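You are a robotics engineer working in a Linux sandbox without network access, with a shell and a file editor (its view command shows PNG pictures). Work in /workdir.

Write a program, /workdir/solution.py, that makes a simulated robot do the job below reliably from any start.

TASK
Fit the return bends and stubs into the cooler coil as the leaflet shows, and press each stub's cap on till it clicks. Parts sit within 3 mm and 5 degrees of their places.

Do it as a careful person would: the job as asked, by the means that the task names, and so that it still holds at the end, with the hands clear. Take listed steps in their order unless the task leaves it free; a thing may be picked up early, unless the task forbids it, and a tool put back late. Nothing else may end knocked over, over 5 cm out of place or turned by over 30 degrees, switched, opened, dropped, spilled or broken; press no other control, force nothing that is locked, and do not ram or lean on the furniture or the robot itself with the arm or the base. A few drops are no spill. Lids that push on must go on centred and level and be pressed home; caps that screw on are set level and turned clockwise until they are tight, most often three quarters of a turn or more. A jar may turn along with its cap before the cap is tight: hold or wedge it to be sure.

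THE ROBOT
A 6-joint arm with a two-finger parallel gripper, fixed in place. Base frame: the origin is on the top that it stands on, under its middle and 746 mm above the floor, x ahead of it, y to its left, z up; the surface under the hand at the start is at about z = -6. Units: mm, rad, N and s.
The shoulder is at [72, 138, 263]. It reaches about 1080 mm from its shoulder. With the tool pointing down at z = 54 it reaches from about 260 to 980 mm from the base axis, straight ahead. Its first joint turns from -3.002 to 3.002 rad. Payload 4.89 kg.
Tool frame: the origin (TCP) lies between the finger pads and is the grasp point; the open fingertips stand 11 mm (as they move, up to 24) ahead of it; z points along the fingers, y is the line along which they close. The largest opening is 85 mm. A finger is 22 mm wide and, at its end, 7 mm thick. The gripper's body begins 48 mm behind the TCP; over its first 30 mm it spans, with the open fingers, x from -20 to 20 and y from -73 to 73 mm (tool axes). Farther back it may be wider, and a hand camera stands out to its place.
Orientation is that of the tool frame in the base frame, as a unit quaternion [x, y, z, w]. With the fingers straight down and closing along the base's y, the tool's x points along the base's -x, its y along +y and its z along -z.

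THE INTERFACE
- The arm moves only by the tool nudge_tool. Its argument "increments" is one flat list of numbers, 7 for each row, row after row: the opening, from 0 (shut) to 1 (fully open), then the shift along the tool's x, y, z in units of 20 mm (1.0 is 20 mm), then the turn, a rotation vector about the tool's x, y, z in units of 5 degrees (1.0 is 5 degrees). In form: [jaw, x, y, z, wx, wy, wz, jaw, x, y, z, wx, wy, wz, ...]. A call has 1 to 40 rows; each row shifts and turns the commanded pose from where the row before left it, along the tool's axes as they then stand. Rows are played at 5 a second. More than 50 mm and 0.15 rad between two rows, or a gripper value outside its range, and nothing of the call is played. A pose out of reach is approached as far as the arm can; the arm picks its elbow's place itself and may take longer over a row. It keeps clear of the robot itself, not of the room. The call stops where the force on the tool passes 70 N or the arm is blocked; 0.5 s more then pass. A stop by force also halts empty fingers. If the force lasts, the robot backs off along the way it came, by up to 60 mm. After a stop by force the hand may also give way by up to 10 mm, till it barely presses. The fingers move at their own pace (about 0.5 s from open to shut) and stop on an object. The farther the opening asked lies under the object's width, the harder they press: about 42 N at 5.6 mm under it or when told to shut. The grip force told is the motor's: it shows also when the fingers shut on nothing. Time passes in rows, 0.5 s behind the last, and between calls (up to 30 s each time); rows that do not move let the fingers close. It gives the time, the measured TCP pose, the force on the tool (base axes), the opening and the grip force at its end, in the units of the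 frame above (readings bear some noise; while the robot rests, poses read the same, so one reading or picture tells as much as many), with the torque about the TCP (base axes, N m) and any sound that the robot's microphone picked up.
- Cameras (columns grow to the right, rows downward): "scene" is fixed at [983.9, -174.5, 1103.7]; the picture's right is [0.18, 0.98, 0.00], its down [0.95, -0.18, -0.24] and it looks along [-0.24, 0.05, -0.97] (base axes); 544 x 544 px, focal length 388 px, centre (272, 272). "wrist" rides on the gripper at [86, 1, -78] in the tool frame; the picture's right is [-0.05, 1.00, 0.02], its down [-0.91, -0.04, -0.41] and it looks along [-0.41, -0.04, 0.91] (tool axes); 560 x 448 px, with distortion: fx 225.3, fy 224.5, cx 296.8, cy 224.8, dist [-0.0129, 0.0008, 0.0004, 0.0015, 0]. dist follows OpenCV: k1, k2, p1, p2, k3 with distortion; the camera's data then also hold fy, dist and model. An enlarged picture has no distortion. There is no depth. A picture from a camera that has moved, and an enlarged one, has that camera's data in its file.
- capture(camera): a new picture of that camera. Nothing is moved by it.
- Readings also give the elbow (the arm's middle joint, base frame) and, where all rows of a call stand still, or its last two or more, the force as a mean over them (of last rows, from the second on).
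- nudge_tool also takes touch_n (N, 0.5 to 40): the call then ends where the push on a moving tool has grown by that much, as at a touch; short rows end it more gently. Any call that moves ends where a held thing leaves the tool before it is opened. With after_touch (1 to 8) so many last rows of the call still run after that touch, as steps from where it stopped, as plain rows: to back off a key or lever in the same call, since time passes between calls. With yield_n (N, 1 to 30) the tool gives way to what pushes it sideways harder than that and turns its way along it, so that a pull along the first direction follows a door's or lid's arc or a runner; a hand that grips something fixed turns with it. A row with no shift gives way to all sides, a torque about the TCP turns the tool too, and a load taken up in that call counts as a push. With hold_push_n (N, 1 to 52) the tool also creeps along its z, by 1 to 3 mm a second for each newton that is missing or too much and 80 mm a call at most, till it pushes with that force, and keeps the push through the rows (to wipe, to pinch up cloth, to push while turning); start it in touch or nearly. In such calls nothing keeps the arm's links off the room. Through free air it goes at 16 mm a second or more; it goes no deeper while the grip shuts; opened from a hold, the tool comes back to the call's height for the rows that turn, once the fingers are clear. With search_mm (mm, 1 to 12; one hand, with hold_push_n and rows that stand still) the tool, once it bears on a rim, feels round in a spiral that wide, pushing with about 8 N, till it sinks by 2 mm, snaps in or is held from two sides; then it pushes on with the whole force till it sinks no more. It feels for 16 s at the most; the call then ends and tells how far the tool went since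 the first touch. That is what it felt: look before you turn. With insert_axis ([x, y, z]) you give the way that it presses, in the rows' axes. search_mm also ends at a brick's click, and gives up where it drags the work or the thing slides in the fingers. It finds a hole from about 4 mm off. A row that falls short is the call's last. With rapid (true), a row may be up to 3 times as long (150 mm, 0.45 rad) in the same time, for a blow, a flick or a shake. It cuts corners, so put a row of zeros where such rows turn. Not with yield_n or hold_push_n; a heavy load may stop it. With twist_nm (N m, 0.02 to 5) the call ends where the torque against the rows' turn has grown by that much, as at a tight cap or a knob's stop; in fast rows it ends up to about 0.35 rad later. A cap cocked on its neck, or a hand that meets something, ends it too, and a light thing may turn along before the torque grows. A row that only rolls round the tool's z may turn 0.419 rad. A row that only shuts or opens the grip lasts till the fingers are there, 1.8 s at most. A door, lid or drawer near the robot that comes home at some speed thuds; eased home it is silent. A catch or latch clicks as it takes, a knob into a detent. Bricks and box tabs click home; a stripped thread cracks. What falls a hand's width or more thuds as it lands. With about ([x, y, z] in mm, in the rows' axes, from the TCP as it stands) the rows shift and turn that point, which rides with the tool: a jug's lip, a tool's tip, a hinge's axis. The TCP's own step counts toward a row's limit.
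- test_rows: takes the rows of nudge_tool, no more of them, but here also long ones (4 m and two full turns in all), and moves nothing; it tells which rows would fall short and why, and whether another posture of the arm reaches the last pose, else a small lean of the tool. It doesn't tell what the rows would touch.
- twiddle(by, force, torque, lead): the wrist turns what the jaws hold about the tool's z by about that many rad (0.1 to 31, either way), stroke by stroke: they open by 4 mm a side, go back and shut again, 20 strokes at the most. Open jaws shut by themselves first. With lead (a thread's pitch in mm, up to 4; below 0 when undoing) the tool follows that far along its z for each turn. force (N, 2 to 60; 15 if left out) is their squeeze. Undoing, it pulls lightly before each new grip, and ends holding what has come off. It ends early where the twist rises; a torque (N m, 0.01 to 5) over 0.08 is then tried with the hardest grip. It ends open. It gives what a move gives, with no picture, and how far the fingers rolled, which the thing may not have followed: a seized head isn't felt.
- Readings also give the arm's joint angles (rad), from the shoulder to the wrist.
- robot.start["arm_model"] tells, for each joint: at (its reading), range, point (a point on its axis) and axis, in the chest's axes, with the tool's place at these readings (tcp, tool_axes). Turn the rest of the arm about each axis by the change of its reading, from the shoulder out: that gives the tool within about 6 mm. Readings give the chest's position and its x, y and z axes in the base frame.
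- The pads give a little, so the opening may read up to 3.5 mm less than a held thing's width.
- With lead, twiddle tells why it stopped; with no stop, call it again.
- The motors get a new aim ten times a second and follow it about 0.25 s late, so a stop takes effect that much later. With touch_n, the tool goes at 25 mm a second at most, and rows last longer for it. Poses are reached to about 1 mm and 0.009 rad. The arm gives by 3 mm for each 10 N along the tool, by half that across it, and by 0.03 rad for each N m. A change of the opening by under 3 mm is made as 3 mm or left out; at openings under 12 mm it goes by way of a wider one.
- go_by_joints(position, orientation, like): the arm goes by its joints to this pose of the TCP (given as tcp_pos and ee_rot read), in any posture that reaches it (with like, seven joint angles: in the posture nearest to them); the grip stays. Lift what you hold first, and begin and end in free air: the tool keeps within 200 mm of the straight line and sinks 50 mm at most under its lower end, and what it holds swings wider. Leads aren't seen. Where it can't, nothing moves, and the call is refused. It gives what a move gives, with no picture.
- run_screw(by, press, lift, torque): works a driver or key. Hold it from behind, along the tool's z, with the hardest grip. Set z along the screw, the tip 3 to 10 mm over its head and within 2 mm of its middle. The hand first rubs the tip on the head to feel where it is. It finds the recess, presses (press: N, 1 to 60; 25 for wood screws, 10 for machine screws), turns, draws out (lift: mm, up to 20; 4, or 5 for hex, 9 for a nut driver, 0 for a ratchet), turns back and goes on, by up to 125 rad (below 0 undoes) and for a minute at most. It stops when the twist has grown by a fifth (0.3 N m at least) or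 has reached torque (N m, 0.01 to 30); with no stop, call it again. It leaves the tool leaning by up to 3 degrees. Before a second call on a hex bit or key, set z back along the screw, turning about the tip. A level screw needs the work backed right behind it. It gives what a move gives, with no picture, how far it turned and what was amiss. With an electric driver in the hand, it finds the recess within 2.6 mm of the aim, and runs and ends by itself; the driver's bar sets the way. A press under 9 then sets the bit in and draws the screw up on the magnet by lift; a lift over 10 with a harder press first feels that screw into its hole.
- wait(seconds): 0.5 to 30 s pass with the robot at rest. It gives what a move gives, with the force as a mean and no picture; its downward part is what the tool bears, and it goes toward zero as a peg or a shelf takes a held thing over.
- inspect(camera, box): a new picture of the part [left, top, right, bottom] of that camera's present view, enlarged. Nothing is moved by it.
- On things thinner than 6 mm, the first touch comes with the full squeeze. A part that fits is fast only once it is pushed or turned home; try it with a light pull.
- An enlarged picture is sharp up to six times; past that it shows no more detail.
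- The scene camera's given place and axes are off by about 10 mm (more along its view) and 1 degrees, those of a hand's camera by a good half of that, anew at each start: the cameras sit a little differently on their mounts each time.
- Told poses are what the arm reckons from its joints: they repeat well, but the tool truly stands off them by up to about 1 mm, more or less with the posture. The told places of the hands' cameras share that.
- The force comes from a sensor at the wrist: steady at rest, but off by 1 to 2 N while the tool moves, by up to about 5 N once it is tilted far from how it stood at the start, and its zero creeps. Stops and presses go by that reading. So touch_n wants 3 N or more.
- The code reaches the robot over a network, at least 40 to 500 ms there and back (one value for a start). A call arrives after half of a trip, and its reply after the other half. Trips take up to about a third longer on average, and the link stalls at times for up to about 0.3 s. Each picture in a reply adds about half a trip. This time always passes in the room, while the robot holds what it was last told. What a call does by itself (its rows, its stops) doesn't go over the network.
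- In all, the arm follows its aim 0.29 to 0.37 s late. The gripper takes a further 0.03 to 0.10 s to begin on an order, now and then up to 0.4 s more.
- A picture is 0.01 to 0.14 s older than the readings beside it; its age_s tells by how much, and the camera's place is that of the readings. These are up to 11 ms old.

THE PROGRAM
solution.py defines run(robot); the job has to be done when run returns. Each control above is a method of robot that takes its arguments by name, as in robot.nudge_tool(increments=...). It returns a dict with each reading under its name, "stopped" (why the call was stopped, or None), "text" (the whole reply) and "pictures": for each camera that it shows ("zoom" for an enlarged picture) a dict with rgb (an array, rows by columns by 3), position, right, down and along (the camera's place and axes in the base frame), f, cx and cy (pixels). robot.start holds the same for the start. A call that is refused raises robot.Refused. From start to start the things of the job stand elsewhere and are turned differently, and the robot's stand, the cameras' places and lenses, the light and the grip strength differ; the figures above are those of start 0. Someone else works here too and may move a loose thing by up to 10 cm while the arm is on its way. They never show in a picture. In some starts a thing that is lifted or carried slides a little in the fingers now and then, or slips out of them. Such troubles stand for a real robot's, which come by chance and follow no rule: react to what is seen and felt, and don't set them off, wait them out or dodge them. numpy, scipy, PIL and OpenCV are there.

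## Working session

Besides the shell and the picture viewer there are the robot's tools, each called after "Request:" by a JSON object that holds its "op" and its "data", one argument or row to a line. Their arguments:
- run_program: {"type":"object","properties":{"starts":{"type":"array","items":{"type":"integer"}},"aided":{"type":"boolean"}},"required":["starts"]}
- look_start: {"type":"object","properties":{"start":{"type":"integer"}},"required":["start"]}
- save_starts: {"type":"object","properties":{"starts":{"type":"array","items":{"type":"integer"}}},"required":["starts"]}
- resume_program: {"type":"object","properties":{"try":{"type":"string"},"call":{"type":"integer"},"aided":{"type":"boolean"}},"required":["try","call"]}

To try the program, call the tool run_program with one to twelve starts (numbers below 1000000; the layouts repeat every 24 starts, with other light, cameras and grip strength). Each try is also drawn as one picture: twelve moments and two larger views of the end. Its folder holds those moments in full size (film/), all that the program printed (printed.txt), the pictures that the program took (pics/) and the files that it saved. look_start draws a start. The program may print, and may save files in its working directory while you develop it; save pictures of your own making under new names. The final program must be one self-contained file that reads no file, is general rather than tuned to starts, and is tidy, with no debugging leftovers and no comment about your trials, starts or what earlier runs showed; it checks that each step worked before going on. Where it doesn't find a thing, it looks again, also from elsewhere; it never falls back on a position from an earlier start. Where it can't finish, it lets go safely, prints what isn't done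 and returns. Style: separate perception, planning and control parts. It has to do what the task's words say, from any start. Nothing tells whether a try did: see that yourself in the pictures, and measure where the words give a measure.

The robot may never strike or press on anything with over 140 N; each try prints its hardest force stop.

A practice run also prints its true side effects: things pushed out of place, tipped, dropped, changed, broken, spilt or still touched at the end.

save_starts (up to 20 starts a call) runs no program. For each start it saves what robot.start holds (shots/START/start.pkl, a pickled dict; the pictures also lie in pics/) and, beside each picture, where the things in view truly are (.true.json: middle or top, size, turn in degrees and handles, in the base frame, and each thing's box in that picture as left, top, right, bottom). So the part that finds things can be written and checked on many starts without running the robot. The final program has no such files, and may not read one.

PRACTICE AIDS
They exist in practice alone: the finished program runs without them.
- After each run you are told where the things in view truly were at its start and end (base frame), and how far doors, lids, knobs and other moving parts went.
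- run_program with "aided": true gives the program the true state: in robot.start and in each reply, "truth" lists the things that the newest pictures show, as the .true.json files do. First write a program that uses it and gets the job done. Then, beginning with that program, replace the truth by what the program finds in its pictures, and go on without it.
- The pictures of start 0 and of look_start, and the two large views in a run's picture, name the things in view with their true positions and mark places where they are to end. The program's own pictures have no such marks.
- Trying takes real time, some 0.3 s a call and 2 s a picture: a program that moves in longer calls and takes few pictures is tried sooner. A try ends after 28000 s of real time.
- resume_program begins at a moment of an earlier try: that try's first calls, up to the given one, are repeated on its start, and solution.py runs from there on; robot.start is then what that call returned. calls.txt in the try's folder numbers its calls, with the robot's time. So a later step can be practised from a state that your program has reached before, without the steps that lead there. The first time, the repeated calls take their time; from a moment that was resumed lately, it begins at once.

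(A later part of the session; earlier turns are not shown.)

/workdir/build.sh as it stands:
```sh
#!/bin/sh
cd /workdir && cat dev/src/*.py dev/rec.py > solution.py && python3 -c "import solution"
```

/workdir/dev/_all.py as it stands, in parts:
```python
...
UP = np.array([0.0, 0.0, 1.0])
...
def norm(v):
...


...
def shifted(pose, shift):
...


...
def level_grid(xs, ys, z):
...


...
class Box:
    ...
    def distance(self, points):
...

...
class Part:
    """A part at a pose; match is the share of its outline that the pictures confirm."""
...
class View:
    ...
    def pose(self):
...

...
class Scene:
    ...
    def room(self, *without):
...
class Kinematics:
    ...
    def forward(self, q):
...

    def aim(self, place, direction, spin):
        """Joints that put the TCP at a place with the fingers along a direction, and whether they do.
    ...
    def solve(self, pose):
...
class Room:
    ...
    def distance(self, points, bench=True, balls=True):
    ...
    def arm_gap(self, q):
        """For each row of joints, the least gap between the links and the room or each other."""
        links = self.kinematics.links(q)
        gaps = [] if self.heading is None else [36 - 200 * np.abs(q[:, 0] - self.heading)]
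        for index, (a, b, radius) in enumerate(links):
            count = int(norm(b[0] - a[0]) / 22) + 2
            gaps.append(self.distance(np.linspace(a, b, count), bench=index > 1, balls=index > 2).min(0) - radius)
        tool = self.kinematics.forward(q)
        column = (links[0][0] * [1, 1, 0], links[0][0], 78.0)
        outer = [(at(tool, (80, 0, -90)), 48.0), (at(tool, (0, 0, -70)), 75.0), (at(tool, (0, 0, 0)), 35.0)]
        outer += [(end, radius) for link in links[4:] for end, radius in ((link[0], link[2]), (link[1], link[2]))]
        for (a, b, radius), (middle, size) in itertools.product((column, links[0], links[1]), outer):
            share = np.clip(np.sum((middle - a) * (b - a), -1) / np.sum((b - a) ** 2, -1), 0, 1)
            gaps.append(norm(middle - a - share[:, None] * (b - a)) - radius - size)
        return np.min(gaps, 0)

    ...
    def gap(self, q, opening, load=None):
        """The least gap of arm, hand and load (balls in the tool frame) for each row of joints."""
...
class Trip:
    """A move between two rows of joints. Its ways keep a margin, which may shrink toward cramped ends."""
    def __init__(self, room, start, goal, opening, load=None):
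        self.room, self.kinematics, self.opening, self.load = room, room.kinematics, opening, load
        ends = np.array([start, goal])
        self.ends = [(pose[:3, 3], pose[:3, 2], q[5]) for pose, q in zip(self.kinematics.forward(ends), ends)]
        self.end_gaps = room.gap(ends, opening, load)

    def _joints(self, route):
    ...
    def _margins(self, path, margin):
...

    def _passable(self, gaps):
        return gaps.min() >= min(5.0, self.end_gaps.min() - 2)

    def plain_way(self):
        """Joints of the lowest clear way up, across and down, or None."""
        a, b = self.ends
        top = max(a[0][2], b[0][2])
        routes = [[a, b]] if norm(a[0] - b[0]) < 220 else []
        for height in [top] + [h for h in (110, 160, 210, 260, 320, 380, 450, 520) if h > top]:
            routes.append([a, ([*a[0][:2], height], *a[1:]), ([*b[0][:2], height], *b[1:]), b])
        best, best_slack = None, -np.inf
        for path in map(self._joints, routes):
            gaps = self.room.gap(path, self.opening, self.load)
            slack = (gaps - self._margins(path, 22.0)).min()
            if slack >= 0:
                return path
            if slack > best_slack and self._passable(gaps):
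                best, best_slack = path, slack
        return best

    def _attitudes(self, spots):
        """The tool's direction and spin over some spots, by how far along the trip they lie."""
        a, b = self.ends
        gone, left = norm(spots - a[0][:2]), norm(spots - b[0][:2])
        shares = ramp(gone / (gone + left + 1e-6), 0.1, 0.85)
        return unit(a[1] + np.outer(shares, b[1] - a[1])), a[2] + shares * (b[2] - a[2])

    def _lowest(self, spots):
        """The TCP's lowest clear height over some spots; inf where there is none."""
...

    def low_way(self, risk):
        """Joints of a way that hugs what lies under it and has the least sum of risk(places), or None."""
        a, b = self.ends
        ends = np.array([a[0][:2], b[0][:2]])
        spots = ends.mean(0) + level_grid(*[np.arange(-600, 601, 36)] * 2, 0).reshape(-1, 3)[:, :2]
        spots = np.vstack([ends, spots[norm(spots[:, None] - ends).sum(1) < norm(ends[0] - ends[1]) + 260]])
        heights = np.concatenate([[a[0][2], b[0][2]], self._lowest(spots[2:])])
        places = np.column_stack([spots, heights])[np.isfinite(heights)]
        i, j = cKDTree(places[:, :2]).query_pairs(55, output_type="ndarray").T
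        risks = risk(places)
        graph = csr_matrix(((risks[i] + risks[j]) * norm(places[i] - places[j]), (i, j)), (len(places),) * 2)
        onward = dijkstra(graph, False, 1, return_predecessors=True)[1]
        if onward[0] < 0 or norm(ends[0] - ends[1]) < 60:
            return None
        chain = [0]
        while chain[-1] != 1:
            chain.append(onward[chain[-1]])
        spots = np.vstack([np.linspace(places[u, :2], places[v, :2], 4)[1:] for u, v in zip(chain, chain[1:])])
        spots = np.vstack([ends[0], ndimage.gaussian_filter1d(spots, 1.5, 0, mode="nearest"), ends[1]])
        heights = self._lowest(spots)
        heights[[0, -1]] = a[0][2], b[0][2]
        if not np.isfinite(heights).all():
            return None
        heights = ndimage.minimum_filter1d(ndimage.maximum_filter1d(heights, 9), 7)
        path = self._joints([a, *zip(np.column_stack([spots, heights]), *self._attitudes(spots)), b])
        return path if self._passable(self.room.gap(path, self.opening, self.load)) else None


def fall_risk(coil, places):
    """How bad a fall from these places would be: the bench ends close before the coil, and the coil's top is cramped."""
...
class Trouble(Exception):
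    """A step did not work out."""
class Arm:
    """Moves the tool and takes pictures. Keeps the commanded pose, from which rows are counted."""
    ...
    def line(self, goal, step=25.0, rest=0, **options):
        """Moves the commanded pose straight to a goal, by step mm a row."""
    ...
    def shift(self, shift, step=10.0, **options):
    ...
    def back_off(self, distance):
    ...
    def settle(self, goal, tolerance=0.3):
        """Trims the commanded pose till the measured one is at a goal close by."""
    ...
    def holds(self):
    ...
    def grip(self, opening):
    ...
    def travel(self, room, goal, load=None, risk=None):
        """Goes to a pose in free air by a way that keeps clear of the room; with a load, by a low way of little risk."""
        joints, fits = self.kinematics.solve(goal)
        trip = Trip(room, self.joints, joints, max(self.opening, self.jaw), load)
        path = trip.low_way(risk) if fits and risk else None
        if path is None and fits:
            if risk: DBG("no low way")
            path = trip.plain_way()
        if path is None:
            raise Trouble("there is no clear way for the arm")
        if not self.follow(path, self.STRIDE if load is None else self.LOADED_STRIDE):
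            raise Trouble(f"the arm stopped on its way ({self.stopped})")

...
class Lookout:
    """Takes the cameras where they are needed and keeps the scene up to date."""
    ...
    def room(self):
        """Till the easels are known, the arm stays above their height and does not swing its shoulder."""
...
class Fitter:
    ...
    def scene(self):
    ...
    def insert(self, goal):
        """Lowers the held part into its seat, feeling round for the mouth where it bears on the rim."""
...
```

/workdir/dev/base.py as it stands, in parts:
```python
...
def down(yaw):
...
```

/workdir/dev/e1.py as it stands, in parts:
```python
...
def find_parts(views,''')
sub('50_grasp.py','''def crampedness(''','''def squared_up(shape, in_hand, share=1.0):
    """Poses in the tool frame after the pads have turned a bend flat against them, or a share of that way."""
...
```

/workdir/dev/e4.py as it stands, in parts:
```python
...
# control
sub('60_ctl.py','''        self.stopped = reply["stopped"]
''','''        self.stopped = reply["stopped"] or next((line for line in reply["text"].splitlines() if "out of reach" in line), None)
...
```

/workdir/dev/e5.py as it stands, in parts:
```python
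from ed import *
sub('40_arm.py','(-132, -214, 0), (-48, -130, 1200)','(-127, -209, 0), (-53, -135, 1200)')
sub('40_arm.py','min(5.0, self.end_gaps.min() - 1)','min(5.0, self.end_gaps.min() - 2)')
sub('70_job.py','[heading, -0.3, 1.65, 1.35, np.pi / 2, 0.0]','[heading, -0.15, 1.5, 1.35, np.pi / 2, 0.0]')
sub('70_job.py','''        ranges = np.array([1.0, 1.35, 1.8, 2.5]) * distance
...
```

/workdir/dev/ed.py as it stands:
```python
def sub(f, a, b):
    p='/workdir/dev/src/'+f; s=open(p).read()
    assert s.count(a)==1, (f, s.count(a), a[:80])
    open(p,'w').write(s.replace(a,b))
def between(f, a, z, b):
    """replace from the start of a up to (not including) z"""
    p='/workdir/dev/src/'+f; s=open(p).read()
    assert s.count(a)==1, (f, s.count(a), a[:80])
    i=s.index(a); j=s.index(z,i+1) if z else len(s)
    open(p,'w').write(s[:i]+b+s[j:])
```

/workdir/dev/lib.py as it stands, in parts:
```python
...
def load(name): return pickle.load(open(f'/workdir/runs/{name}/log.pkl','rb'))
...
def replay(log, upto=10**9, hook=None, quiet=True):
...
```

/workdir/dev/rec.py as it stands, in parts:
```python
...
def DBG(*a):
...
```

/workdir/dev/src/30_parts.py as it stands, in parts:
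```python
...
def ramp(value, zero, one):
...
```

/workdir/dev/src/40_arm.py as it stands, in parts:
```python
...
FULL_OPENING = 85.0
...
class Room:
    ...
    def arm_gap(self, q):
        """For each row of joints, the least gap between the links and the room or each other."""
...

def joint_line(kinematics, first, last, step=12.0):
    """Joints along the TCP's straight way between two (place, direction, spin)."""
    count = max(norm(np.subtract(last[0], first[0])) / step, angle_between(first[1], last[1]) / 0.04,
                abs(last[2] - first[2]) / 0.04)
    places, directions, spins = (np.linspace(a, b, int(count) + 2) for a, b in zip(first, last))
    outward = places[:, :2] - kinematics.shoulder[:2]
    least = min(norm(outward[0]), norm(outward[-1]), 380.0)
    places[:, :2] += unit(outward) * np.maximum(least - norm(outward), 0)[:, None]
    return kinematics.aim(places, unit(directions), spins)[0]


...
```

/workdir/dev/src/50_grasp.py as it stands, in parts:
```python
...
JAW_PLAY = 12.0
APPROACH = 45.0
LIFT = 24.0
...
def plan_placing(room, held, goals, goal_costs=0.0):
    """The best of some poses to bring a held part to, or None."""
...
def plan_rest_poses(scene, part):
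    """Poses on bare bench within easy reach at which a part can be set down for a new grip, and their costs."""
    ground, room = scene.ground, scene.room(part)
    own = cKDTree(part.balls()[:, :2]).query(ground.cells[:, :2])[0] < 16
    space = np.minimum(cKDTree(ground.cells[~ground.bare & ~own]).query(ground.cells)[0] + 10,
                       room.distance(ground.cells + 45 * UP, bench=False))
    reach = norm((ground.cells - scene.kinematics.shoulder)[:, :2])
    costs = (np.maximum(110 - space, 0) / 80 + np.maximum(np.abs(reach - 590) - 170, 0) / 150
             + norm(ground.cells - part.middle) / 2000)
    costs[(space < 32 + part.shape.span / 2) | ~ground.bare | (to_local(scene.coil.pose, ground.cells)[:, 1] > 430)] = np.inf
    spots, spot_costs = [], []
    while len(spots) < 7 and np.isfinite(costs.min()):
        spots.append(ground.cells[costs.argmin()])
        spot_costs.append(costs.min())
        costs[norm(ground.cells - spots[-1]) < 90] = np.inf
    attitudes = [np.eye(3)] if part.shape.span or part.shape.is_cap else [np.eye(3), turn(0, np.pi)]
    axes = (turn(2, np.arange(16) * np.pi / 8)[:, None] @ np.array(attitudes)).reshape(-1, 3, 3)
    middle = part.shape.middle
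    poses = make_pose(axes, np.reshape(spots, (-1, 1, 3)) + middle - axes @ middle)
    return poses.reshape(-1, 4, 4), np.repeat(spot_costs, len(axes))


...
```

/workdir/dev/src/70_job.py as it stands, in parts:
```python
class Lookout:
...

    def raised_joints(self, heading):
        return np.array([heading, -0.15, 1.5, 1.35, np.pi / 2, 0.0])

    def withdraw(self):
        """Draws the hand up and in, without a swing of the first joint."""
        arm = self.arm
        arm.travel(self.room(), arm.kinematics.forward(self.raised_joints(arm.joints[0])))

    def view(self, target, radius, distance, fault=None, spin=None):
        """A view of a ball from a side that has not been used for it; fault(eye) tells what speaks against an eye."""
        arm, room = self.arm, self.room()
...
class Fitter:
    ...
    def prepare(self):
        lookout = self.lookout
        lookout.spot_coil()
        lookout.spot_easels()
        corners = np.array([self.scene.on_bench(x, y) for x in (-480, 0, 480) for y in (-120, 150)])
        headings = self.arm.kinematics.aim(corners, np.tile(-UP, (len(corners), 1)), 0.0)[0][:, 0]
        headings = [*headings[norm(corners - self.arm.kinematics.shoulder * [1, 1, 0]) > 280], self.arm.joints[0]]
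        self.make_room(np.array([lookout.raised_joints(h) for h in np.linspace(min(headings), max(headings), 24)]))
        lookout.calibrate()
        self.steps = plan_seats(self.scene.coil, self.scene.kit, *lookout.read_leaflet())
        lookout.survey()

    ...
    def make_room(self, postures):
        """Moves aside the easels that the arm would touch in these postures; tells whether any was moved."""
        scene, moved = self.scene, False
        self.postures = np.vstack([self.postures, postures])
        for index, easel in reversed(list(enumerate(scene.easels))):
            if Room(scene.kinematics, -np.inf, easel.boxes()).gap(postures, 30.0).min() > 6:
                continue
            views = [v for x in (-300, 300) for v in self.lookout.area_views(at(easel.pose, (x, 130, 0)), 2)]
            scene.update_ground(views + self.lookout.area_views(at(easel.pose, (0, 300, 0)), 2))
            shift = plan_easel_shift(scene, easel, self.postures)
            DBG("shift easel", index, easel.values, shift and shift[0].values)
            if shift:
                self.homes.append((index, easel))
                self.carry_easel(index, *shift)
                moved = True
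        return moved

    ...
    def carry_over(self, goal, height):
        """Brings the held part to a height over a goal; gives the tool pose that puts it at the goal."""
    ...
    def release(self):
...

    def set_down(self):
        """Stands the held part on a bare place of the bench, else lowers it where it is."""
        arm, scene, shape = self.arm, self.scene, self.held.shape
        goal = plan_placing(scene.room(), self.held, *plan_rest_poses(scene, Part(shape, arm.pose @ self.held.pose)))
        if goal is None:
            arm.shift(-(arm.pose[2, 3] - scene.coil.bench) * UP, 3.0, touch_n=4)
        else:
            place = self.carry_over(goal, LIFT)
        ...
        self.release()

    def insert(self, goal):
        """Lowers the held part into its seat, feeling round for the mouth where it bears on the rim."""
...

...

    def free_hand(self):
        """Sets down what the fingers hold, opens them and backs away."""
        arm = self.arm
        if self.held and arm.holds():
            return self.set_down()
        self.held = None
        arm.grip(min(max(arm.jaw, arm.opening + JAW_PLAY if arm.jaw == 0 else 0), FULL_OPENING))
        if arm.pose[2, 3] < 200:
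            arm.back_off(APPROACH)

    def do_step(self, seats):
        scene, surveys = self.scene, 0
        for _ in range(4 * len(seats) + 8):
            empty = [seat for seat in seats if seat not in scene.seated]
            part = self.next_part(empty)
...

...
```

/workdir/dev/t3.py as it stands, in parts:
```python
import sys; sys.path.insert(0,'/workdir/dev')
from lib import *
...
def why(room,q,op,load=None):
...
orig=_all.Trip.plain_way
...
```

```bash
cd /workdir && cat > dev/t4.py <<'E'
import sys; sys.path.insert(0,'/workdir/dev')
from t3 import *
import traceback
def hook2(f,r):
    v=_all.Lookout.view
    def view(self,*a,**k):
        try: return v(self,*a,**k)
        except Trouble:
            print('#',r.i,'viewfail',a[:3],a[4:],self.arm.joints, why(self.room(),self.arm.joints,self.arm.jaw)); raise
    _all.Lookout.view=view
    def pw(self):
        p=orig(self)
        if p is None and r.i>70:
            a,b=self.ends
            print('#',r.i,'noway',a[0],b[0],self.end_gaps,'q',f.arm.joints)
            for h in (max(a[0][2],b[0][2]),):
                path=self._joints([a, ([*a[0][:2], h], *a[1:]), ([*b[0][:2], h], *b[1:]), b]); g=self.room.gap(path,self.opening,self.load); k=g.argmin()
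                print('   h',h,k,len(g),g[k],path[k],why(self.room,path[k],self.opening,self.load))
        return p
    _all.Trip.plain_way=pw
f=replay(load('017_start14'),hook=hook2)
E
python dev/t4.py 2>&1 | cut -c1-220 | tail -8
```

```text
    f=replay(load('017_start14'),hook=hook2)
  File "/workdir/dev/lib.py", line 55, in replay
    if hook: hook(f,r)
             ~~~~^^^^^
  File "/workdir/dev/t4.py", line 5, in hook2
    v=_all.Lookout.view
      ^^^^
NameError: name '_all' is not defined. Did you mean: 'all'?
```

```bash
cd /workdir && sed -i 's/^import traceback/import _all/' dev/t4.py && python dev/t4.py 2>&1 | cut -c1-220 | tail -7
```

```text
# 78 noway [ -6.13 449.06 385.  ] [ 578.48 -324.7   551.73] [48.8  41.03] q [ 1.75  0.11  1.68  1.43  2.22 -2.14]
   h 551.7310683489909 42 99 -24.053751013155185 [ 0.92 -0.34  1.71  1.55  2.06 -2.33] [('link2/box1', np.float64(-24.1)), ('arm', np.float64(-24.1)), ('link3/box1', np.float64(-5.7))]
# 78 noway [ -6.13 449.06 385.  ] [ 491.26 -456.82  305.29] [48.8 32.7] q [ 1.75  0.11  1.68  1.43  2.22 -2.14]
   h 384.99507427817633 30 98 -62.210022850618536 [ 0.99 -0.43  2.32  2.35  2.07 -1.18] [('link2/box1', np.float64(-62.2)), ('arm', np.float64(-62.2)), ('link3/box1', np.float64(-31.4))]
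# 78 viewfail (array([ 720.88, -324.79,   84.01]), 200, 420) () [ 1.75  0.11  1.68  1.43  2.22 -2.14] [('link0/box1', np.float64(48.8)), ('arm', np.float64(48.8)), ('hand', np.float64(60.0))]
Given up: the camera can't be brought to look at a place.
Not fitted: all parts
```

```bash
cd /workdir && cat > dev/t4.py <<'E'
import sys; sys.path.insert(0,'/workdir/dev')
from t3 import *
import _all
trips=[]
def hook2(f,r):
    tr=_all.Arm.travel
    def travel(self,room,goal,load=None,risk=None):
        j=self.joints.copy(); rec=dict(i=r.i,room=room,start=j,goal=self.kinematics.solve(goal)[0],op=max(self.opening,self.jaw),load=load,coil=f.scene and f.scene.coil,ok=False); trips.append(rec)
        tr(self,room,goal,load,risk); rec['ok']=True
    _all.Arm.travel=travel
tr0=_all.Arm.travel
out={}
for s in ('017_start14','017_start8','017_start9'):
    trips=[]; _all.Arm.travel=tr0
    f=replay(load(s),hook=hook2); out[s]=[t for t in trips if not t['ok'] or t['load'] is not None]
    print(s,[(t['i'],t['ok']) for t in out[s]])
pickle.dump(out,open('dev/trips.pkl','wb'))
t=[t for t in out['017_start9'] if t['i']==326][0]
T=Trip(t['room'],t['start'],t['goal'],t['op'],t['load']); print(T.end_gaps,t['start'],t['goal'],why(t['room'],t['start'],t['op'],t['load']))
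a=T.ends[0][0]
g=level_grid(np.arange(-36,220,36),np.arange(-108,109,36),0).reshape(-1,3)[:,:2]+a[:2]
print(a,T.ends[1][0]); print(T._lowest(g).reshape(-1,7))
E
python dev/t4.py 2>&1 | cut -c1-220 | grep -v '^Given\|^Not\|^Look'
```

```text
017_start14 [(50, False), (50, False), (50, False), (50, False), (78, False), (78, False), (78, False), (78, False), (78, False), (78, False), (78, False), (78, False)]
017_start8 [(53, False), (53, False), (53, False), (53, False), (53, False), (53, False), (53, False), (53, False), (53, False), (53, False), (53, False), (53, False), (53, False), (53, False), (53, False), (53, False), 
017_start9 [(139, True), (180, True), (218, True), (259, True), (291, True), (326, False), (361, False), (361, False), (361, False)]
[22.69 12.72] [-1.81  0.29  2.41  2.73  1.71 -0.34] [-0.71  0.43  1.84  2.35  1.68 -0.73] [('load', np.float64(22.7)), ('link0/box4', np.float64(27.2)), ('arm', np.float64(27.2))]
[  64.72 -409.59   79.96] [ 583.19 -308.85  167.01]
[[ 77.28  77.19 197.4     inf    inf    inf    inf]
 [ 77.21  77.33  77.33  77.26    inf    inf    inf]
 [ 77.38  77.52  77.62  77.58  77.53    inf    inf]
 [   inf    inf    inf    inf  95.18 117.48 197.27]
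 [   inf    inf    inf    inf    inf    inf    inf]
 [   inf    inf    inf    inf    inf    inf    inf]
 [   inf    inf    inf    inf    inf    inf    inf]
 [   inf    inf    inf  94.81  95.13  95.24 116.99]]
```

```bash
cd /workdir/dev && cat > e6.py <<'E'
from ed import *
F='40_arm.py'
sub(F,'''            gaps.append(self.distance(np.linspace(a, b, count), bench=index > 1, balls=index > 2).min(0) - radius)
''','''            gap = self.distance(np.linspace(a, b, count), bench=index > 1, balls=index > 2).min(0) - radius
            gaps.append(gap if index else np.maximum(gap, 5 * gap - 12))
''')
sub(F,'''        """For each row of joints, the least gap between the links and the room or each other."""
''','''        """For each row of joints, the least gap between the links and the room or each other.

        The shoulder keeps to one circle and needs little room, so its gap counts for more.
        """
''')
sub(F,'''        ends = np.array([start, goal])
        self.ends = [(pose[:3, 3], pose[:3, 2], q[5]) for pose, q in zip(self.kinematics.forward(ends), ends)]
''','''        self.end_joints = ends = np.array([start, goal])
        self.ends = [(pose[:3, 3], pose[:3, 2], q[5]) for pose, q in zip(self.kinematics.forward(ends), ends)]
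''')
between(F,'''    def plain_way(self):''','''    def _attitudes''','''    def _clear(self, path, margin):
        return self.room.gap(path, self.opening, self.load) >= self._margins(path, margin)

    def way(self, risk=None):
        """Joints of a clear way, or None; with risk(places), of a low one if there is one."""
        path = self._low_way(risk) if risk else None
        for find, margin in ((self._plain_way, 22), (self._plain_way, 12), (self._round_way, 18),
                             (self._plain_way, 5), (self._round_way, 6)):
            if path is None:
                if risk or margin != 22: DBG("way", find.__name__, margin)
                path = find(margin)
        return path

    def _plain_way(self, margin):
        """The lowest way up, across and down."""
        a, b = self.ends
        top = max(a[0][2], b[0][2])
        routes = [[a, b]] if norm(a[0] - b[0]) < 220 else []
        for height in [top] + [h for h in (110, 160, 210, 260, 320, 380, 450, 520) if h > top]:
            routes.append([a, ([*a[0][:2], height], *a[1:]), ([*b[0][:2], height], *b[1:]), b])
        return next((path for path in map(self._joints, routes) if self._clear(path, margin).all()), None)

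    def _advance(self, first, last, margin):
        """The clear stretch of the joints' straight way, and whether that is all of it."""
        path = np.linspace(first, last, int(np.abs(last - first) @ (50, 50, 35, 20, 15, 10)) + 2)[1:]
        poses = self.kinematics.forward(path)
        again, fits = self.kinematics.aim(poses[:, :3, 3], poses[:, :3, 2], path[:, 5])
        to_ends = norm(path[:, None] - self.end_joints).min(1)
        good = self._clear(path, margin) & ((fits & (norm(again - path) < 0.01)) | (to_ends < 0.15))
        good &= poses[:, 2, 3] > min(120, self.ends[0][0][2], self.ends[1][0][2]) - 5
        return path[np.cumprod(good) > 0], good.all()

    def _round_way(self, margin):
        """A way round what is in between, from two trees of clear stretches that grow out of the ends till they meet."""
        generator = np.random.default_rng(0)
        low, high = self.end_joints.min(0), self.end_joints.max(0)
        trees = [[q[None]] for q in self.end_joints]
        for count in range(500):
            target = generator.uniform([low[0], -0.3, 0.7, -0.6, 1.1, low[5]], [high[0], 0.9, 2.4, 0.6, 2.0, high[5]])
            target[3] += target[1] + target[2]
            target += generator.random() * (self.end_joints[count % 2] - target)
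            for tree in trees[::1 - 2 * (count % 2)]:
                branch = min(tree, key=lambda branch: norm((branch[-1] - target) * (3, 3, 2, 1, 1, 0.5)))
                stretch, met = self._advance(branch[-1], target, margin)
                if not len(stretch):
                    break
                tree.append(np.vstack([branch, stretch]))
                target = stretch[-1]
            if met:
                return self._shortened(np.vstack([trees[0][-1], trees[1][-1][::-1]]), margin, generator)
        return None

    def _shortened(self, path, margin, generator):
        for _ in range(40):
            i, j = np.sort(generator.integers(len(path), size=2))
            stretch, whole = self._advance(path[i], path[j], margin)
            if whole:
                path = np.vstack([path[:i + 1], stretch, path[j + 1:]])
        return path

''')
sub(F,'''    def _passable(self, gaps):
        return gaps.min() >= min(5.0, self.end_gaps.min() - 2)

''','')
sub(F,'''    def low_way(self, risk):
        """Joints of a way that hugs what lies under it and has the least sum of risk(places), or None."""''','''    def _low_way(self, risk):
        """The way that hugs what lies under it and has the least sum of risk."""''')
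sub(F,'''path if self._passable(self.room.gap(path, self.opening, self.load)) else None''','''path if self._clear(path, 5).all() else None''')
between('60_ctl.py','''        trip = Trip(room''','''        if path is None:
            raise''','''        path = Trip(room, self.joints, joints, max(self.opening, self.jaw), load).way(risk) if fits else None
''')
E
python e6.py && cd .. && cat > dev/t5.py <<'E'
import sys,time; sys.path.insert(0,'/workdir/dev')
from lib import *
import _all
msgs=[]; _all.DBG=lambda *a: msgs.append(a[1:])
out=pickle.load(open('dev/trips.pkl','rb'))
for s,ts in out.items():
    for t in ts[:14]:
        msgs.clear(); t0=time.time()
        T=Trip(t['room'],t['start'],t['goal'],t['op'],t['load'])
        p=T.way((lambda pl: fall_risk(t['coil'],pl)) if t['load'] is not None else None)
        if p is None: print(s,t['i'],None,T.end_gaps); continue
        P=T.kinematics.forward(p)[:,:3,3]
        print(s[4:],t['i'],msgs[-1:] ,len(p),'len %d direct %d top %d gap %.0f t %.1f'%(norm(np.diff(P,axis=0)).sum(),norm(P[0]-P[-1]),P[:,2].max(),t['room'].gap(p,t['op'],t['load']).min(),time.time()-t0))
E
python dev/t5.py
```

```text
start14 50 [('_round_way', 18)] 86 len 320 direct 305 top 385 gap 30 t 0.5
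start14 50 [('_round_way', 18)] 89 len 365 direct 342 top 384 gap 35 t 0.5
start14 50 [('_round_way', 18)] 105 len 290 direct 279 top 394 gap 35 t 0.5
start14 50 [('_round_way', 18)] 135 len 328 direct 283 top 418 gap 18 t 0.6
start14 78 [('_round_way', 18)] 170 len 1228 direct 987 top 404 gap 52 t 0.7
start14 78 [('_round_way', 18)] 165 len 1211 direct 971 top 393 gap 51 t 0.6
start14 78 [('_round_way', 18)] 205 len 1409 direct 1098 top 393 gap 45 t 0.7
start14 78 [('_round_way', 18)] 233 len 1552 direct 1178 top 385 gap 47 t 0.8
start14 78 [('_round_way', 18)] 244 len 1495 direct 1114 top 515 gap 46 t 0.8
start14 78 [('_round_way', 18)] 183 len 1096 direct 898 top 384 gap 45 t 0.7
start14 78 [('_round_way', 18)] 169 len 1238 direct 984 top 551 gap 58 t 0.6
start14 78 [('_round_way', 18)] 233 len 1335 direct 1036 top 384 gap 18 t 0.8
start8 53 [('_round_way', 18)] 149 len 612 direct 488 top 351 gap 18 t 0.6
017_start8 53 None [28.54 27.14]
017_start8 53 None [28.54 33.3 ]
017_start8 53 None [28.54 39.11]
start8 53 [('_round_way', 18)] 61 len 279 direct 269 top 242 gap 29 t 0.5
start8 53 [('_round_way', 18)] 181 len 647 direct 484 top 380 gap 18 t 0.7
017_start8 53 None [28.54 40.6 ]
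017_start8 53 None [28.54 52.34]
017_start8 53 None [28.54 60.  ]
017_start8 53 None [28.54 55.31]
017_start8 53 None [28.54 31.55]
017_start8 53 None [28.54 16.42]
017_start8 53 None [28.54 60.  ]
017_start8 53 None [28.54 36.62]
start9 139 [] 116 len 529 direct 401 top 170 gap 13 t 0.4
start9 180 [] 143 len 682 direct 299 top 173 gap 8 t 0.4
start9 218 [] 121 len 421 direct 298 top 197 gap 13 t 0.3
start9 259 [] 47 len 230 direct 161 top 170 gap 5 t 0.2
start9 291 [] 92 len 378 direct 254 top 173 gap 13 t 0.3
start9 326 [] 153 len 725 direct 535 top 171 gap 13 t 0.5
start9 361 [('_round_way', 18)] 138 len 379 direct 49 top 98 gap 18 t 2.5
start9 361 [('_round_way', 18)] 138 len 379 direct 49 top 98 gap 18 t 2.5
start9 361 [('_round_way', 18)] 138 len 379 direct 49 top 98 gap 18 t 2.5
```

```bash
cd /workdir/dev && cat > e7.py <<'E'
from ed import *
F='70_job.py'
between(F,'''    def raised_joints(self''','''    def view(self''','''    def withdraw(self):
        """Draws the hand up and in, without a swing of the first joint."""
        arm, room = self.arm, self.room()
        postures = np.array([raised_joints(arm.joints[0], lean) for lean in (-0.15, 0.1, 0.35, -0.4)])
        arm.travel(room, arm.kinematics.forward(postures[np.minimum(room.arm_gap(postures), 20).argmax()]))

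''')
sub(F,'lookout.raised_joints(h)','raised_joints(h)')
sub(F,'''.gap(postures, 30.0).min() > 6:''','''.gap(postures, 30.0).min() > 15:''')
sub('40_arm.py','''def joint_line(''','''def raised_joints(heading, lean=-0.15):
    return np.array([heading, lean, 1.35 - lean, 1.35, np.pi / 2, 0.0])


def joint_line(''')
between(F,'''    def set_down(self):''','''    def insert(self''','''    def let_down(self, depth, step):
        """Lowers the held part till it touches, and lets it go there."""
        arm = self.arm
        arm.shift(-depth * UP, step, touch_n=3)
        self.scene.parts.append(Part(self.held.shape, arm.pose @ self.held.pose))
        DBG("set down", self.scene.parts[-1].middle)
        self.release()

    def set_down(self):
        """Stands the held part on a bare place of the bench."""
        arm, scene, shape = self.arm, self.scene, self.held.shape
        goal = plan_placing(scene.room(), self.held, *plan_rest_poses(scene, Part(shape, arm.pose @ self.held.pose)))
        if goal is None:
            raise Trouble(f"there is no place to set the {shape.name} down")
        above = shifted(self.carry_over(goal, LIFT), 6 * UP)
        arm.line(above, 8.0)
        arm.settle(above, 0.8)
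        self.let_down(10, 0.8)

''')
between(F,'''    def free_hand(self):''','''    def do_step''','''    def free_hand(self):
        """Sets down what the fingers hold, else lowers it where it is; opens them and backs away."""
        arm = self.arm
        if self.held and arm.holds():
            with contextlib.suppress(Trouble):
                return self.set_down()
        if self.held and arm.holds():
            return self.let_down(arm.pose[2, 3] - self.scene.coil.bench, 2.0)
        self.held = None
        arm.grip(min(max(arm.jaw, arm.opening + JAW_PLAY if arm.jaw == 0 else 0), FULL_OPENING))
        if arm.pose[2, 3] < 200:
            arm.back_off(APPROACH)

''')
sub('50_grasp.py','''    spots, spot_costs = [], []
''','''    free = np.flatnonzero(np.isfinite(costs))
    if len(free):
        joints = scene.kinematics.aim(ground.cells[free] + 60 * UP, np.tile(-UP, (len(free), 1)), 0.0)[0]
        costs[free] += 2 * ramp(room.arm_gap(joints), 40, 10)
    spots, spot_costs = [], []
''')
E
python e7.py && cd .. && ./build.sh && python -c "import solution" && sed -n '1,/^class Ground/p' dev/src/30_parts.py
```

```text
# ---------------------------------------------------------------- the parts

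class Clutter:
    """What spoils the sight of a part: boxes that hide it, and balls and boards that may look like it."""

    def __init__(self, boxes=(), balls=(), boards=()):
        self.boxes, self.balls, self.boards = list(boxes), joined(balls), list(boards)

    def with_balls(self, balls):
        return Clutter(self.boxes, [self.balls, *balls], self.boards)

    def shows(self, view, points):
        seen = view.contains(view.project(points), 3)
        for box in (*self.boxes, *view.hand):
            seen &= box.entry(view.eye, points, 0.5) > 1
        return seen

    def confuses(self, eye, points):
        confused = in_line_with(eye, points, self.balls)
        for board in self.boards:
            confused |= np.isfinite(board.entry(eye, points, 2.0))
        return confused


def ramp(value, zero, one):
    return np.clip((value - zero) / (one - zero), 0, 1)


def in_line_with(eye, points, balls):
    """Whether the line of sight through each point meets one of the balls."""
    to_balls = balls[:, :3] - eye
    along = unit(points - eye) @ to_balls.T
    return ((along > 0) & (np.sum(to_balls ** 2, 1) - along ** 2 < balls[:, 3] ** 2)).any(-1)


def outline(part, eye):
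    """Points on a part's outline as seen from an eye, with their outward normals.

    A straight tube that is seen almost end-on mirrors the bench, so such points are left out.
    """
    shape = part.shape
    local_eye = to_local(part.pose, eye[None])[0]
    to_eye = local_eye - shape.line
    to_eye -= shape.tangents * np.sum(to_eye * shape.tangents, 1, keepdims=True)
    grazed = norm(to_eye) > np.maximum(1.5 * shape.radius, 0.2 * norm(local_eye - shape.line))
    lean = shape.radius / norm(to_eye[grazed])[:, None]
    side = np.cross(shape.tangents, unit(to_eye))[grazed] * np.sqrt(1 - lean ** 2)
    normals = [unit(to_eye[grazed]) * lean + sign * side for sign in (1, -1)]
    points = [shape.line[grazed] + shape.radius * n for n in normals]
    spokes = circle(1.0, 32)
    for end, outward in ((0, -shape.tangents[0]), (-1, shape.tangents[-1])):
        rim = shape.line[end] + shape.radius * spokes
        sight = local_eye - rim
        on_outline = np.sum(spokes * sight, 1) * (sight @ outward) < 0
        on_outline &= grazed[end] | shape.is_cap | (sight @ outward > 0)
        n = unit(np.cross(np.cross(outward, spokes), sight))
        points.append(rim[on_outline])
        normals.append((n * np.sign(np.sum(n * (spokes + outward), 1, keepdims=True)))[on_outline])
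    for side in (1, -1):
        arc = shape.line[~grazed & shape.curved & (side * shape.line[:, 0] > 0)]
        if len(arc):
            n = circle(1.0, 24) @ tool_axes(unit(arc.mean(0) - local_eye), 0.0).T
            rim = arc[(((arc - local_eye) @ n.T + shape.radius) / norm(arc - local_eye)[:, None]).argmax(0)] + shape.radius * n
            on_outline = ~in_line_with(local_eye, rim + 0.2 * n, shape.balls)
            points.append(rim[on_outline])
            normals.append(n[on_outline])
    points, normals = np.vstack(points), np.vstack(normals)
    free = ~in_line_with(local_eye, points + 1.5 * normals, shape.balls[2:-2] if shape.span else shape.balls[:0])
    return to_base(part.pose, points[free]), normals[free] @ part.pose[:3, :3].T


def find_edges(view, part, clutter, reach):
    """Outline points in clear sight, their normals, and how far out the edge lies (nan where none does)."""
    points, normals = outline(part, view.eye)
    beside = points + 1.5 * normals
    clear = clutter.shows(view, beside) & ~clutter.confuses(view.eye, beside)
    points, normals = points[clear], normals[clear]
    if not clear.any():
        return points, normals, np.zeros(0)
    pixel = max(float(np.median(view.pixel_size(points))), 0.2)
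    step = pixel / 2
    flank = int(max(2 * pixel, 1.2) / step)
    count = int(max(reach, 1.5 * pixel) / step) + 1
    offsets = np.arange(-count - flank, count + flank + 1) * step
    pixels = view.project(points[:, None] + normals[:, None] * offsets[:, None])
    tint = sample_pixels(view.tint(part.shape.colour), pixels)
    inside, outside = tint[:, :-2 * flank], tint[:, 2 * flank:]
    colours = np.stack([sample_pixels(view.rgb[..., k], pixels, np.nan) for k in range(3)], -1)
    slope = np.nan_to_num(norm(ndimage.gaussian_filter1d(colours, 1.3, axis=1, order=1)))[:, flank:-flank]
    backdrop = tint[:, len(offsets) // 2:].min(1, keepdims=True)
    outermost = (inside - outside) / np.maximum(inside - backdrop, 0.03)
    mirrors_rack = (abs(part.pose[2, 2]) > 0.95) & (points[:, 2:] < part.foot + 0.4 * part.shape.height)
    strength = slope * ramp(inside - outside, 0.02, 0.08) * ramp(outermost, 0.3, 0.8)
    strength *= ramp(inside + 0.3 * mirrors_rack, -0.2, -0.1)
    strength *= ramp(inside, 0.08, 0.16) if part.shape.is_cap else ramp(outside, 0.42, 0.3)
    best = strength[:, 1:-1].argmax(1) + 1
    a, b, c = (strength[np.arange(len(best)), best + k] for k in (-1, 0, 1))
    found = (b > 0.4) & (b >= np.maximum(a, c))
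    return points, normals, np.where(found, (best - count + (a - c) / np.minimum(2 * (a + c - 2 * b), -1e-6)) * step, np.nan)


def outline_match(views, part, clutter):
    """For each view, how many outline points lie on an edge, and how many are in clear sight."""
    counts = []
    for view in views:
        offsets = find_edges(view, part, clutter, 2.0)[2]
        counts.append((np.sum(np.abs(offsets) < 1.0 + 0.4 * view.pixel_size(part.middle)), len(offsets)))
    return np.reshape(counts, (-1, 2)).T


def fit_part(views, part, clutter, shift=8.0, tilt=0.3, frame=None):
    """Moves a part's outline onto the edges, allowing that blur makes it look thicker or thinner.

    shift and tilt tell how far off its pose may be, along and about the axes of a frame.
    """
    views = [view for view in views if view.contains(view.project(part.middle), -40)]
    frame = make_pose(part.pose[:3, :3], part.middle) if frame is None else frame
    in_frame = inverse(frame) @ part.pose
    prior = np.diag(1 / np.concatenate([shift * np.ones(3), tilt * np.ones(3), [0.3]]) ** 2)
    change = np.zeros(7)
    for reach in np.minimum([6, 4, 2.5, 1.5, 1.5], 3 * np.max(shift)) if views else ():
        points, normals, offsets = map(np.concatenate, zip(*(find_edges(v, part, clutter, reach) for v in views)))
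        found = np.isfinite(offsets)
        levers = np.cross(points - at(frame, change[:3]), normals)
        slopes = np.column_stack([normals @ frame[:3, :3], levers @ frame[:3, :3], np.ones(len(points))])[found]
        step = np.zeros(7)
        for spread in (reach, reach / 2, reach / 4, reach / 4):
            weighted = slopes.T / (1 + ((offsets[found] - slopes @ step) / spread) ** 2)
            step = np.linalg.solve(weighted @ slopes + prior, weighted @ offsets[found] - prior @ change)
        change[:6] += step[:6]
        part = Part(part.shape, frame @ make_pose(from_rotvec(change[3:6]), change[:3]) @ in_frame)
    hits, seen = outline_match(views, part, clutter)
    return Part(part.shape, part.pose, hits.sum() / (seen.sum() + 6))


def fit_held_part(view, parts, clutter, tool):
    """The pose of a part between the pads, from some guesses. It counts as slid only where that shows clearly."""
    tilt = 0.02 if parts[0].shape.is_cap else 0.08
    level = unit(np.cross(tool[:3, 1], UP))
    frame = make_pose(np.column_stack([level, tool[:3, 1], np.cross(level, tool[:3, 1])]), tool[:3, 3])
    best = max((fit_part([view], part, clutter, (0.1, 2, 0.1), (tilt, 0.002, tilt), frame) for part in parts),
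               key=lambda part: part.match)
    sunk = max((fit_part([view], part, clutter, (0.3, 2, 4), (tilt, 0.01, tilt), frame) for part in parts),
               key=lambda part: part.match)
    if sunk.match > best.match - 0.03 and sunk.middle[2] < best.middle[2] - 1.5:
        best = sunk
    slid = fit_part([view], best, clutter, (3, 0.3, 3), (0.01, tilt / 2, 0.01), frame)
    return slid if slid.match > best.match + 0.15 else best


def disc(radius):
    return cv2.getStructuringElement(cv2.MORPH_ELLIPSE, (2 * max(round(float(radius)), 1) + 1,) * 2)


class Stencil:
    """The patches of one colour in a view, for trying many poses quickly."""

    COARSE = 4

    def __init__(self, view, colour, clutter, level):
        self.view = view
        rows, columns = np.indices(view.rgb.shape[:2])
        pixels = np.stack([columns, rows], -1)
        ahead = view.eye + view.rays(pixels[::self.COARSE, ::self.COARSE] + (self.COARSE - 1) / 2)
        self.free_run = np.min([box.entry(view.eye, ahead, 1.0) for box in (*clutter.boxes, *view.hand)], 0)
        pixel = np.clip(view.pixel_size(view.on_level(view.size / 2, level)), 0.3, 2.5)
        tint = view.tint(colour)
        standing_out = cv2.morphologyEx(tint, cv2.MORPH_TOPHAT, disc(17 / pixel)) > 0.13
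        mask = standing_out & (tint > (-0.1 if colour == "copper" else 0.15))
        if colour == "copper":
            mask |= tint > View.TINTED
        mask = cv2.morphologyEx(mask.astype(np.uint8), cv2.MORPH_CLOSE, disc(2.5 / pixel))
        self.depth = cv2.distanceTransform(mask, cv2.DIST_L2, 5) - cv2.distanceTransform(1 - mask, cv2.DIST_L2, 5)
        confused = ndimage.binary_dilation(clutter.confuses(view.eye, ahead))
        self.doubtful = confused[rows // self.COARSE, columns // self.COARSE] & (mask > 0)
        ridge = (self.depth > ndimage.maximum_filter(self.depth, 3) - 0.7) & (np.abs(self.depth * pixel - 12) < 9)
        self.ridge = pixels[ridge & ~self.doubtful]

    def fill(self, points, radius):
        """How well balls at the points lie within the patches (1 at best), and whether the view tells."""
        pixels = self.view.project(points)
        columns, rows = np.moveaxis(np.clip(pixels + 0.5, 0, self.view.size - 1).astype(int), -1, 0)
        tells = self.view.contains(pixels) & ~self.doubtful[rows, columns]
        tells &= norm(points - self.view.eye) < self.free_run[rows // self.COARSE, columns // self.COARSE]
        return np.clip(self.depth[rows, columns] * self.view.pixel_size(points) / radius, -1, 1) * tells, tells


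def mean_fill(stencils, points, radius):
    fill, tells = np.sum([s.fill(points, radius) for s in stencils], 0).mean(-1)
    return fill / np.maximum(tells + 0.2, 1.5)


def rest_poses(shape):
    """The ways in which a part may stand, lean or lie on a level top at z = 0."""
    rolls = (0, 45, 90) if shape.span else (0, 90)
    for roll in np.radians(rolls):
        axes = turn(0, roll)
        turns = (36 if roll else 18) if shape.span else (18 if roll else 1)
        yield make_pose(turn(2, np.arange(turns) * np.pi / 18) @ axes, -(shape.skin @ axes[2]).min() * UP)


def thinned(points, cell):
    return points[np.unique(np.round(points / cell), axis=0, return_index=True)[1]]


def guess_parts(stencils, shape, level, within):
    """Rough poses at which a kind of part would fill the coloured patches of all views."""
    probes = shape.balls[np.linspace(0, len(shape.balls) - 1, min(11, len(shape.balls))).astype(int), :3]
    guesses = []
    for rests in rest_poses(shape):
        anchors = at(rests, shape.line[len(shape.line) // 2])
        spots = np.vstack([s.view.on_level(s.ridge, level + anchors[0, 2]) for s in stencils])
        spots = thinned(spots[within(spots)], 4.0)
        spots = spots[mean_fill(stencils, spots[:, None], shape.radius) > 0.25]
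        poses = shifted(rests, spots[:, None] - anchors).reshape(-1, 4, 4)
        fills = mean_fill(stencils, to_base(poses, probes), shape.radius)
        middles = at(poses, shape.middle)
        while len(fills) and fills.max() > 0.3:
            best = fills.argmax()
            guesses.append(Part(shape, poses[best], fills[best]))
            fills[norm(middles - middles[best]) < 16] = 0
    return guesses


def explained(views, part, others, clutter):
    """The share of a part's looks that other parts account for."""
    balls = joined(other.balls() for other in others)
    points = part.balls()[:, :3]
    seen = np.concatenate([in_line_with(v.eye, points, balls)[clutter.shows(v, points)] for v in views])
    return seen.mean() if len(seen) else 1.0


def has_its_colour(views, part, clutter):
    points = part.balls()[:, :3]
    own, copper = (np.concatenate([v.sample(v.tint(colour), points)[clutter.shows(v, points)] for v in views] + [[0]])
                   for colour in (part.shape.colour, "copper"))
    return np.percentile(own, 80) > 0.24 and (part.shape.colour != "red" or np.median(own) > 0.72 * np.median(copper))


def weight(part):
    """How much speaks for a part against others in the same place."""
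    return (part.match + 0.04 * (part.tilt < 0.3)) * len(part.shape.line) ** 0.2


def find_parts(views, shapes, clutter, level, within):
    """The parts that rest at about a level, where within() holds, and that two views or more confirm."""
    stencils = {colour: [Stencil(v, colour, clutter, level) for v in views] for colour in {s.colour for s in shapes}}
    guesses = [part for shape in shapes for part in guess_parts(stencils[shape.colour], shape, level + 2, within)]
    guesses = [guess for guess in guesses if has_its_colour(views, guess, clutter)]
    fitted = []
    for guess in sorted(guesses, key=lambda g: -g.match * len(g.shape.line) ** 0.3)[:160]:
        if explained(views, guess, [part for part in fitted if part.match > 0.9 and part.shape.span], clutter) > 0.7:
            continue
        part = fit_part(views, guess, clutter, tilt=0.01 if guess.shape.is_cap else 0.1)
        hits, seen = outline_match(views, part, clutter)
        highest_foot = 10 if part.tilt < 0.3 and not part.shape.span else 24
        if part.match > 0.5 and -5 < part.foot - level < highest_foot and np.sum(hits > 0.4 * seen + 4) >= 2:
            fitted.append(part)
    parts = []
    for part in sorted(fitted, key=weight, reverse=True):
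        if explained(views, part, parts, clutter) < 0.55 and has_its_colour(views, part, clutter):
            parts.append(part)
    return parts


# ---------------------------------------------------------------- the bench as a whole

class Ground:
```

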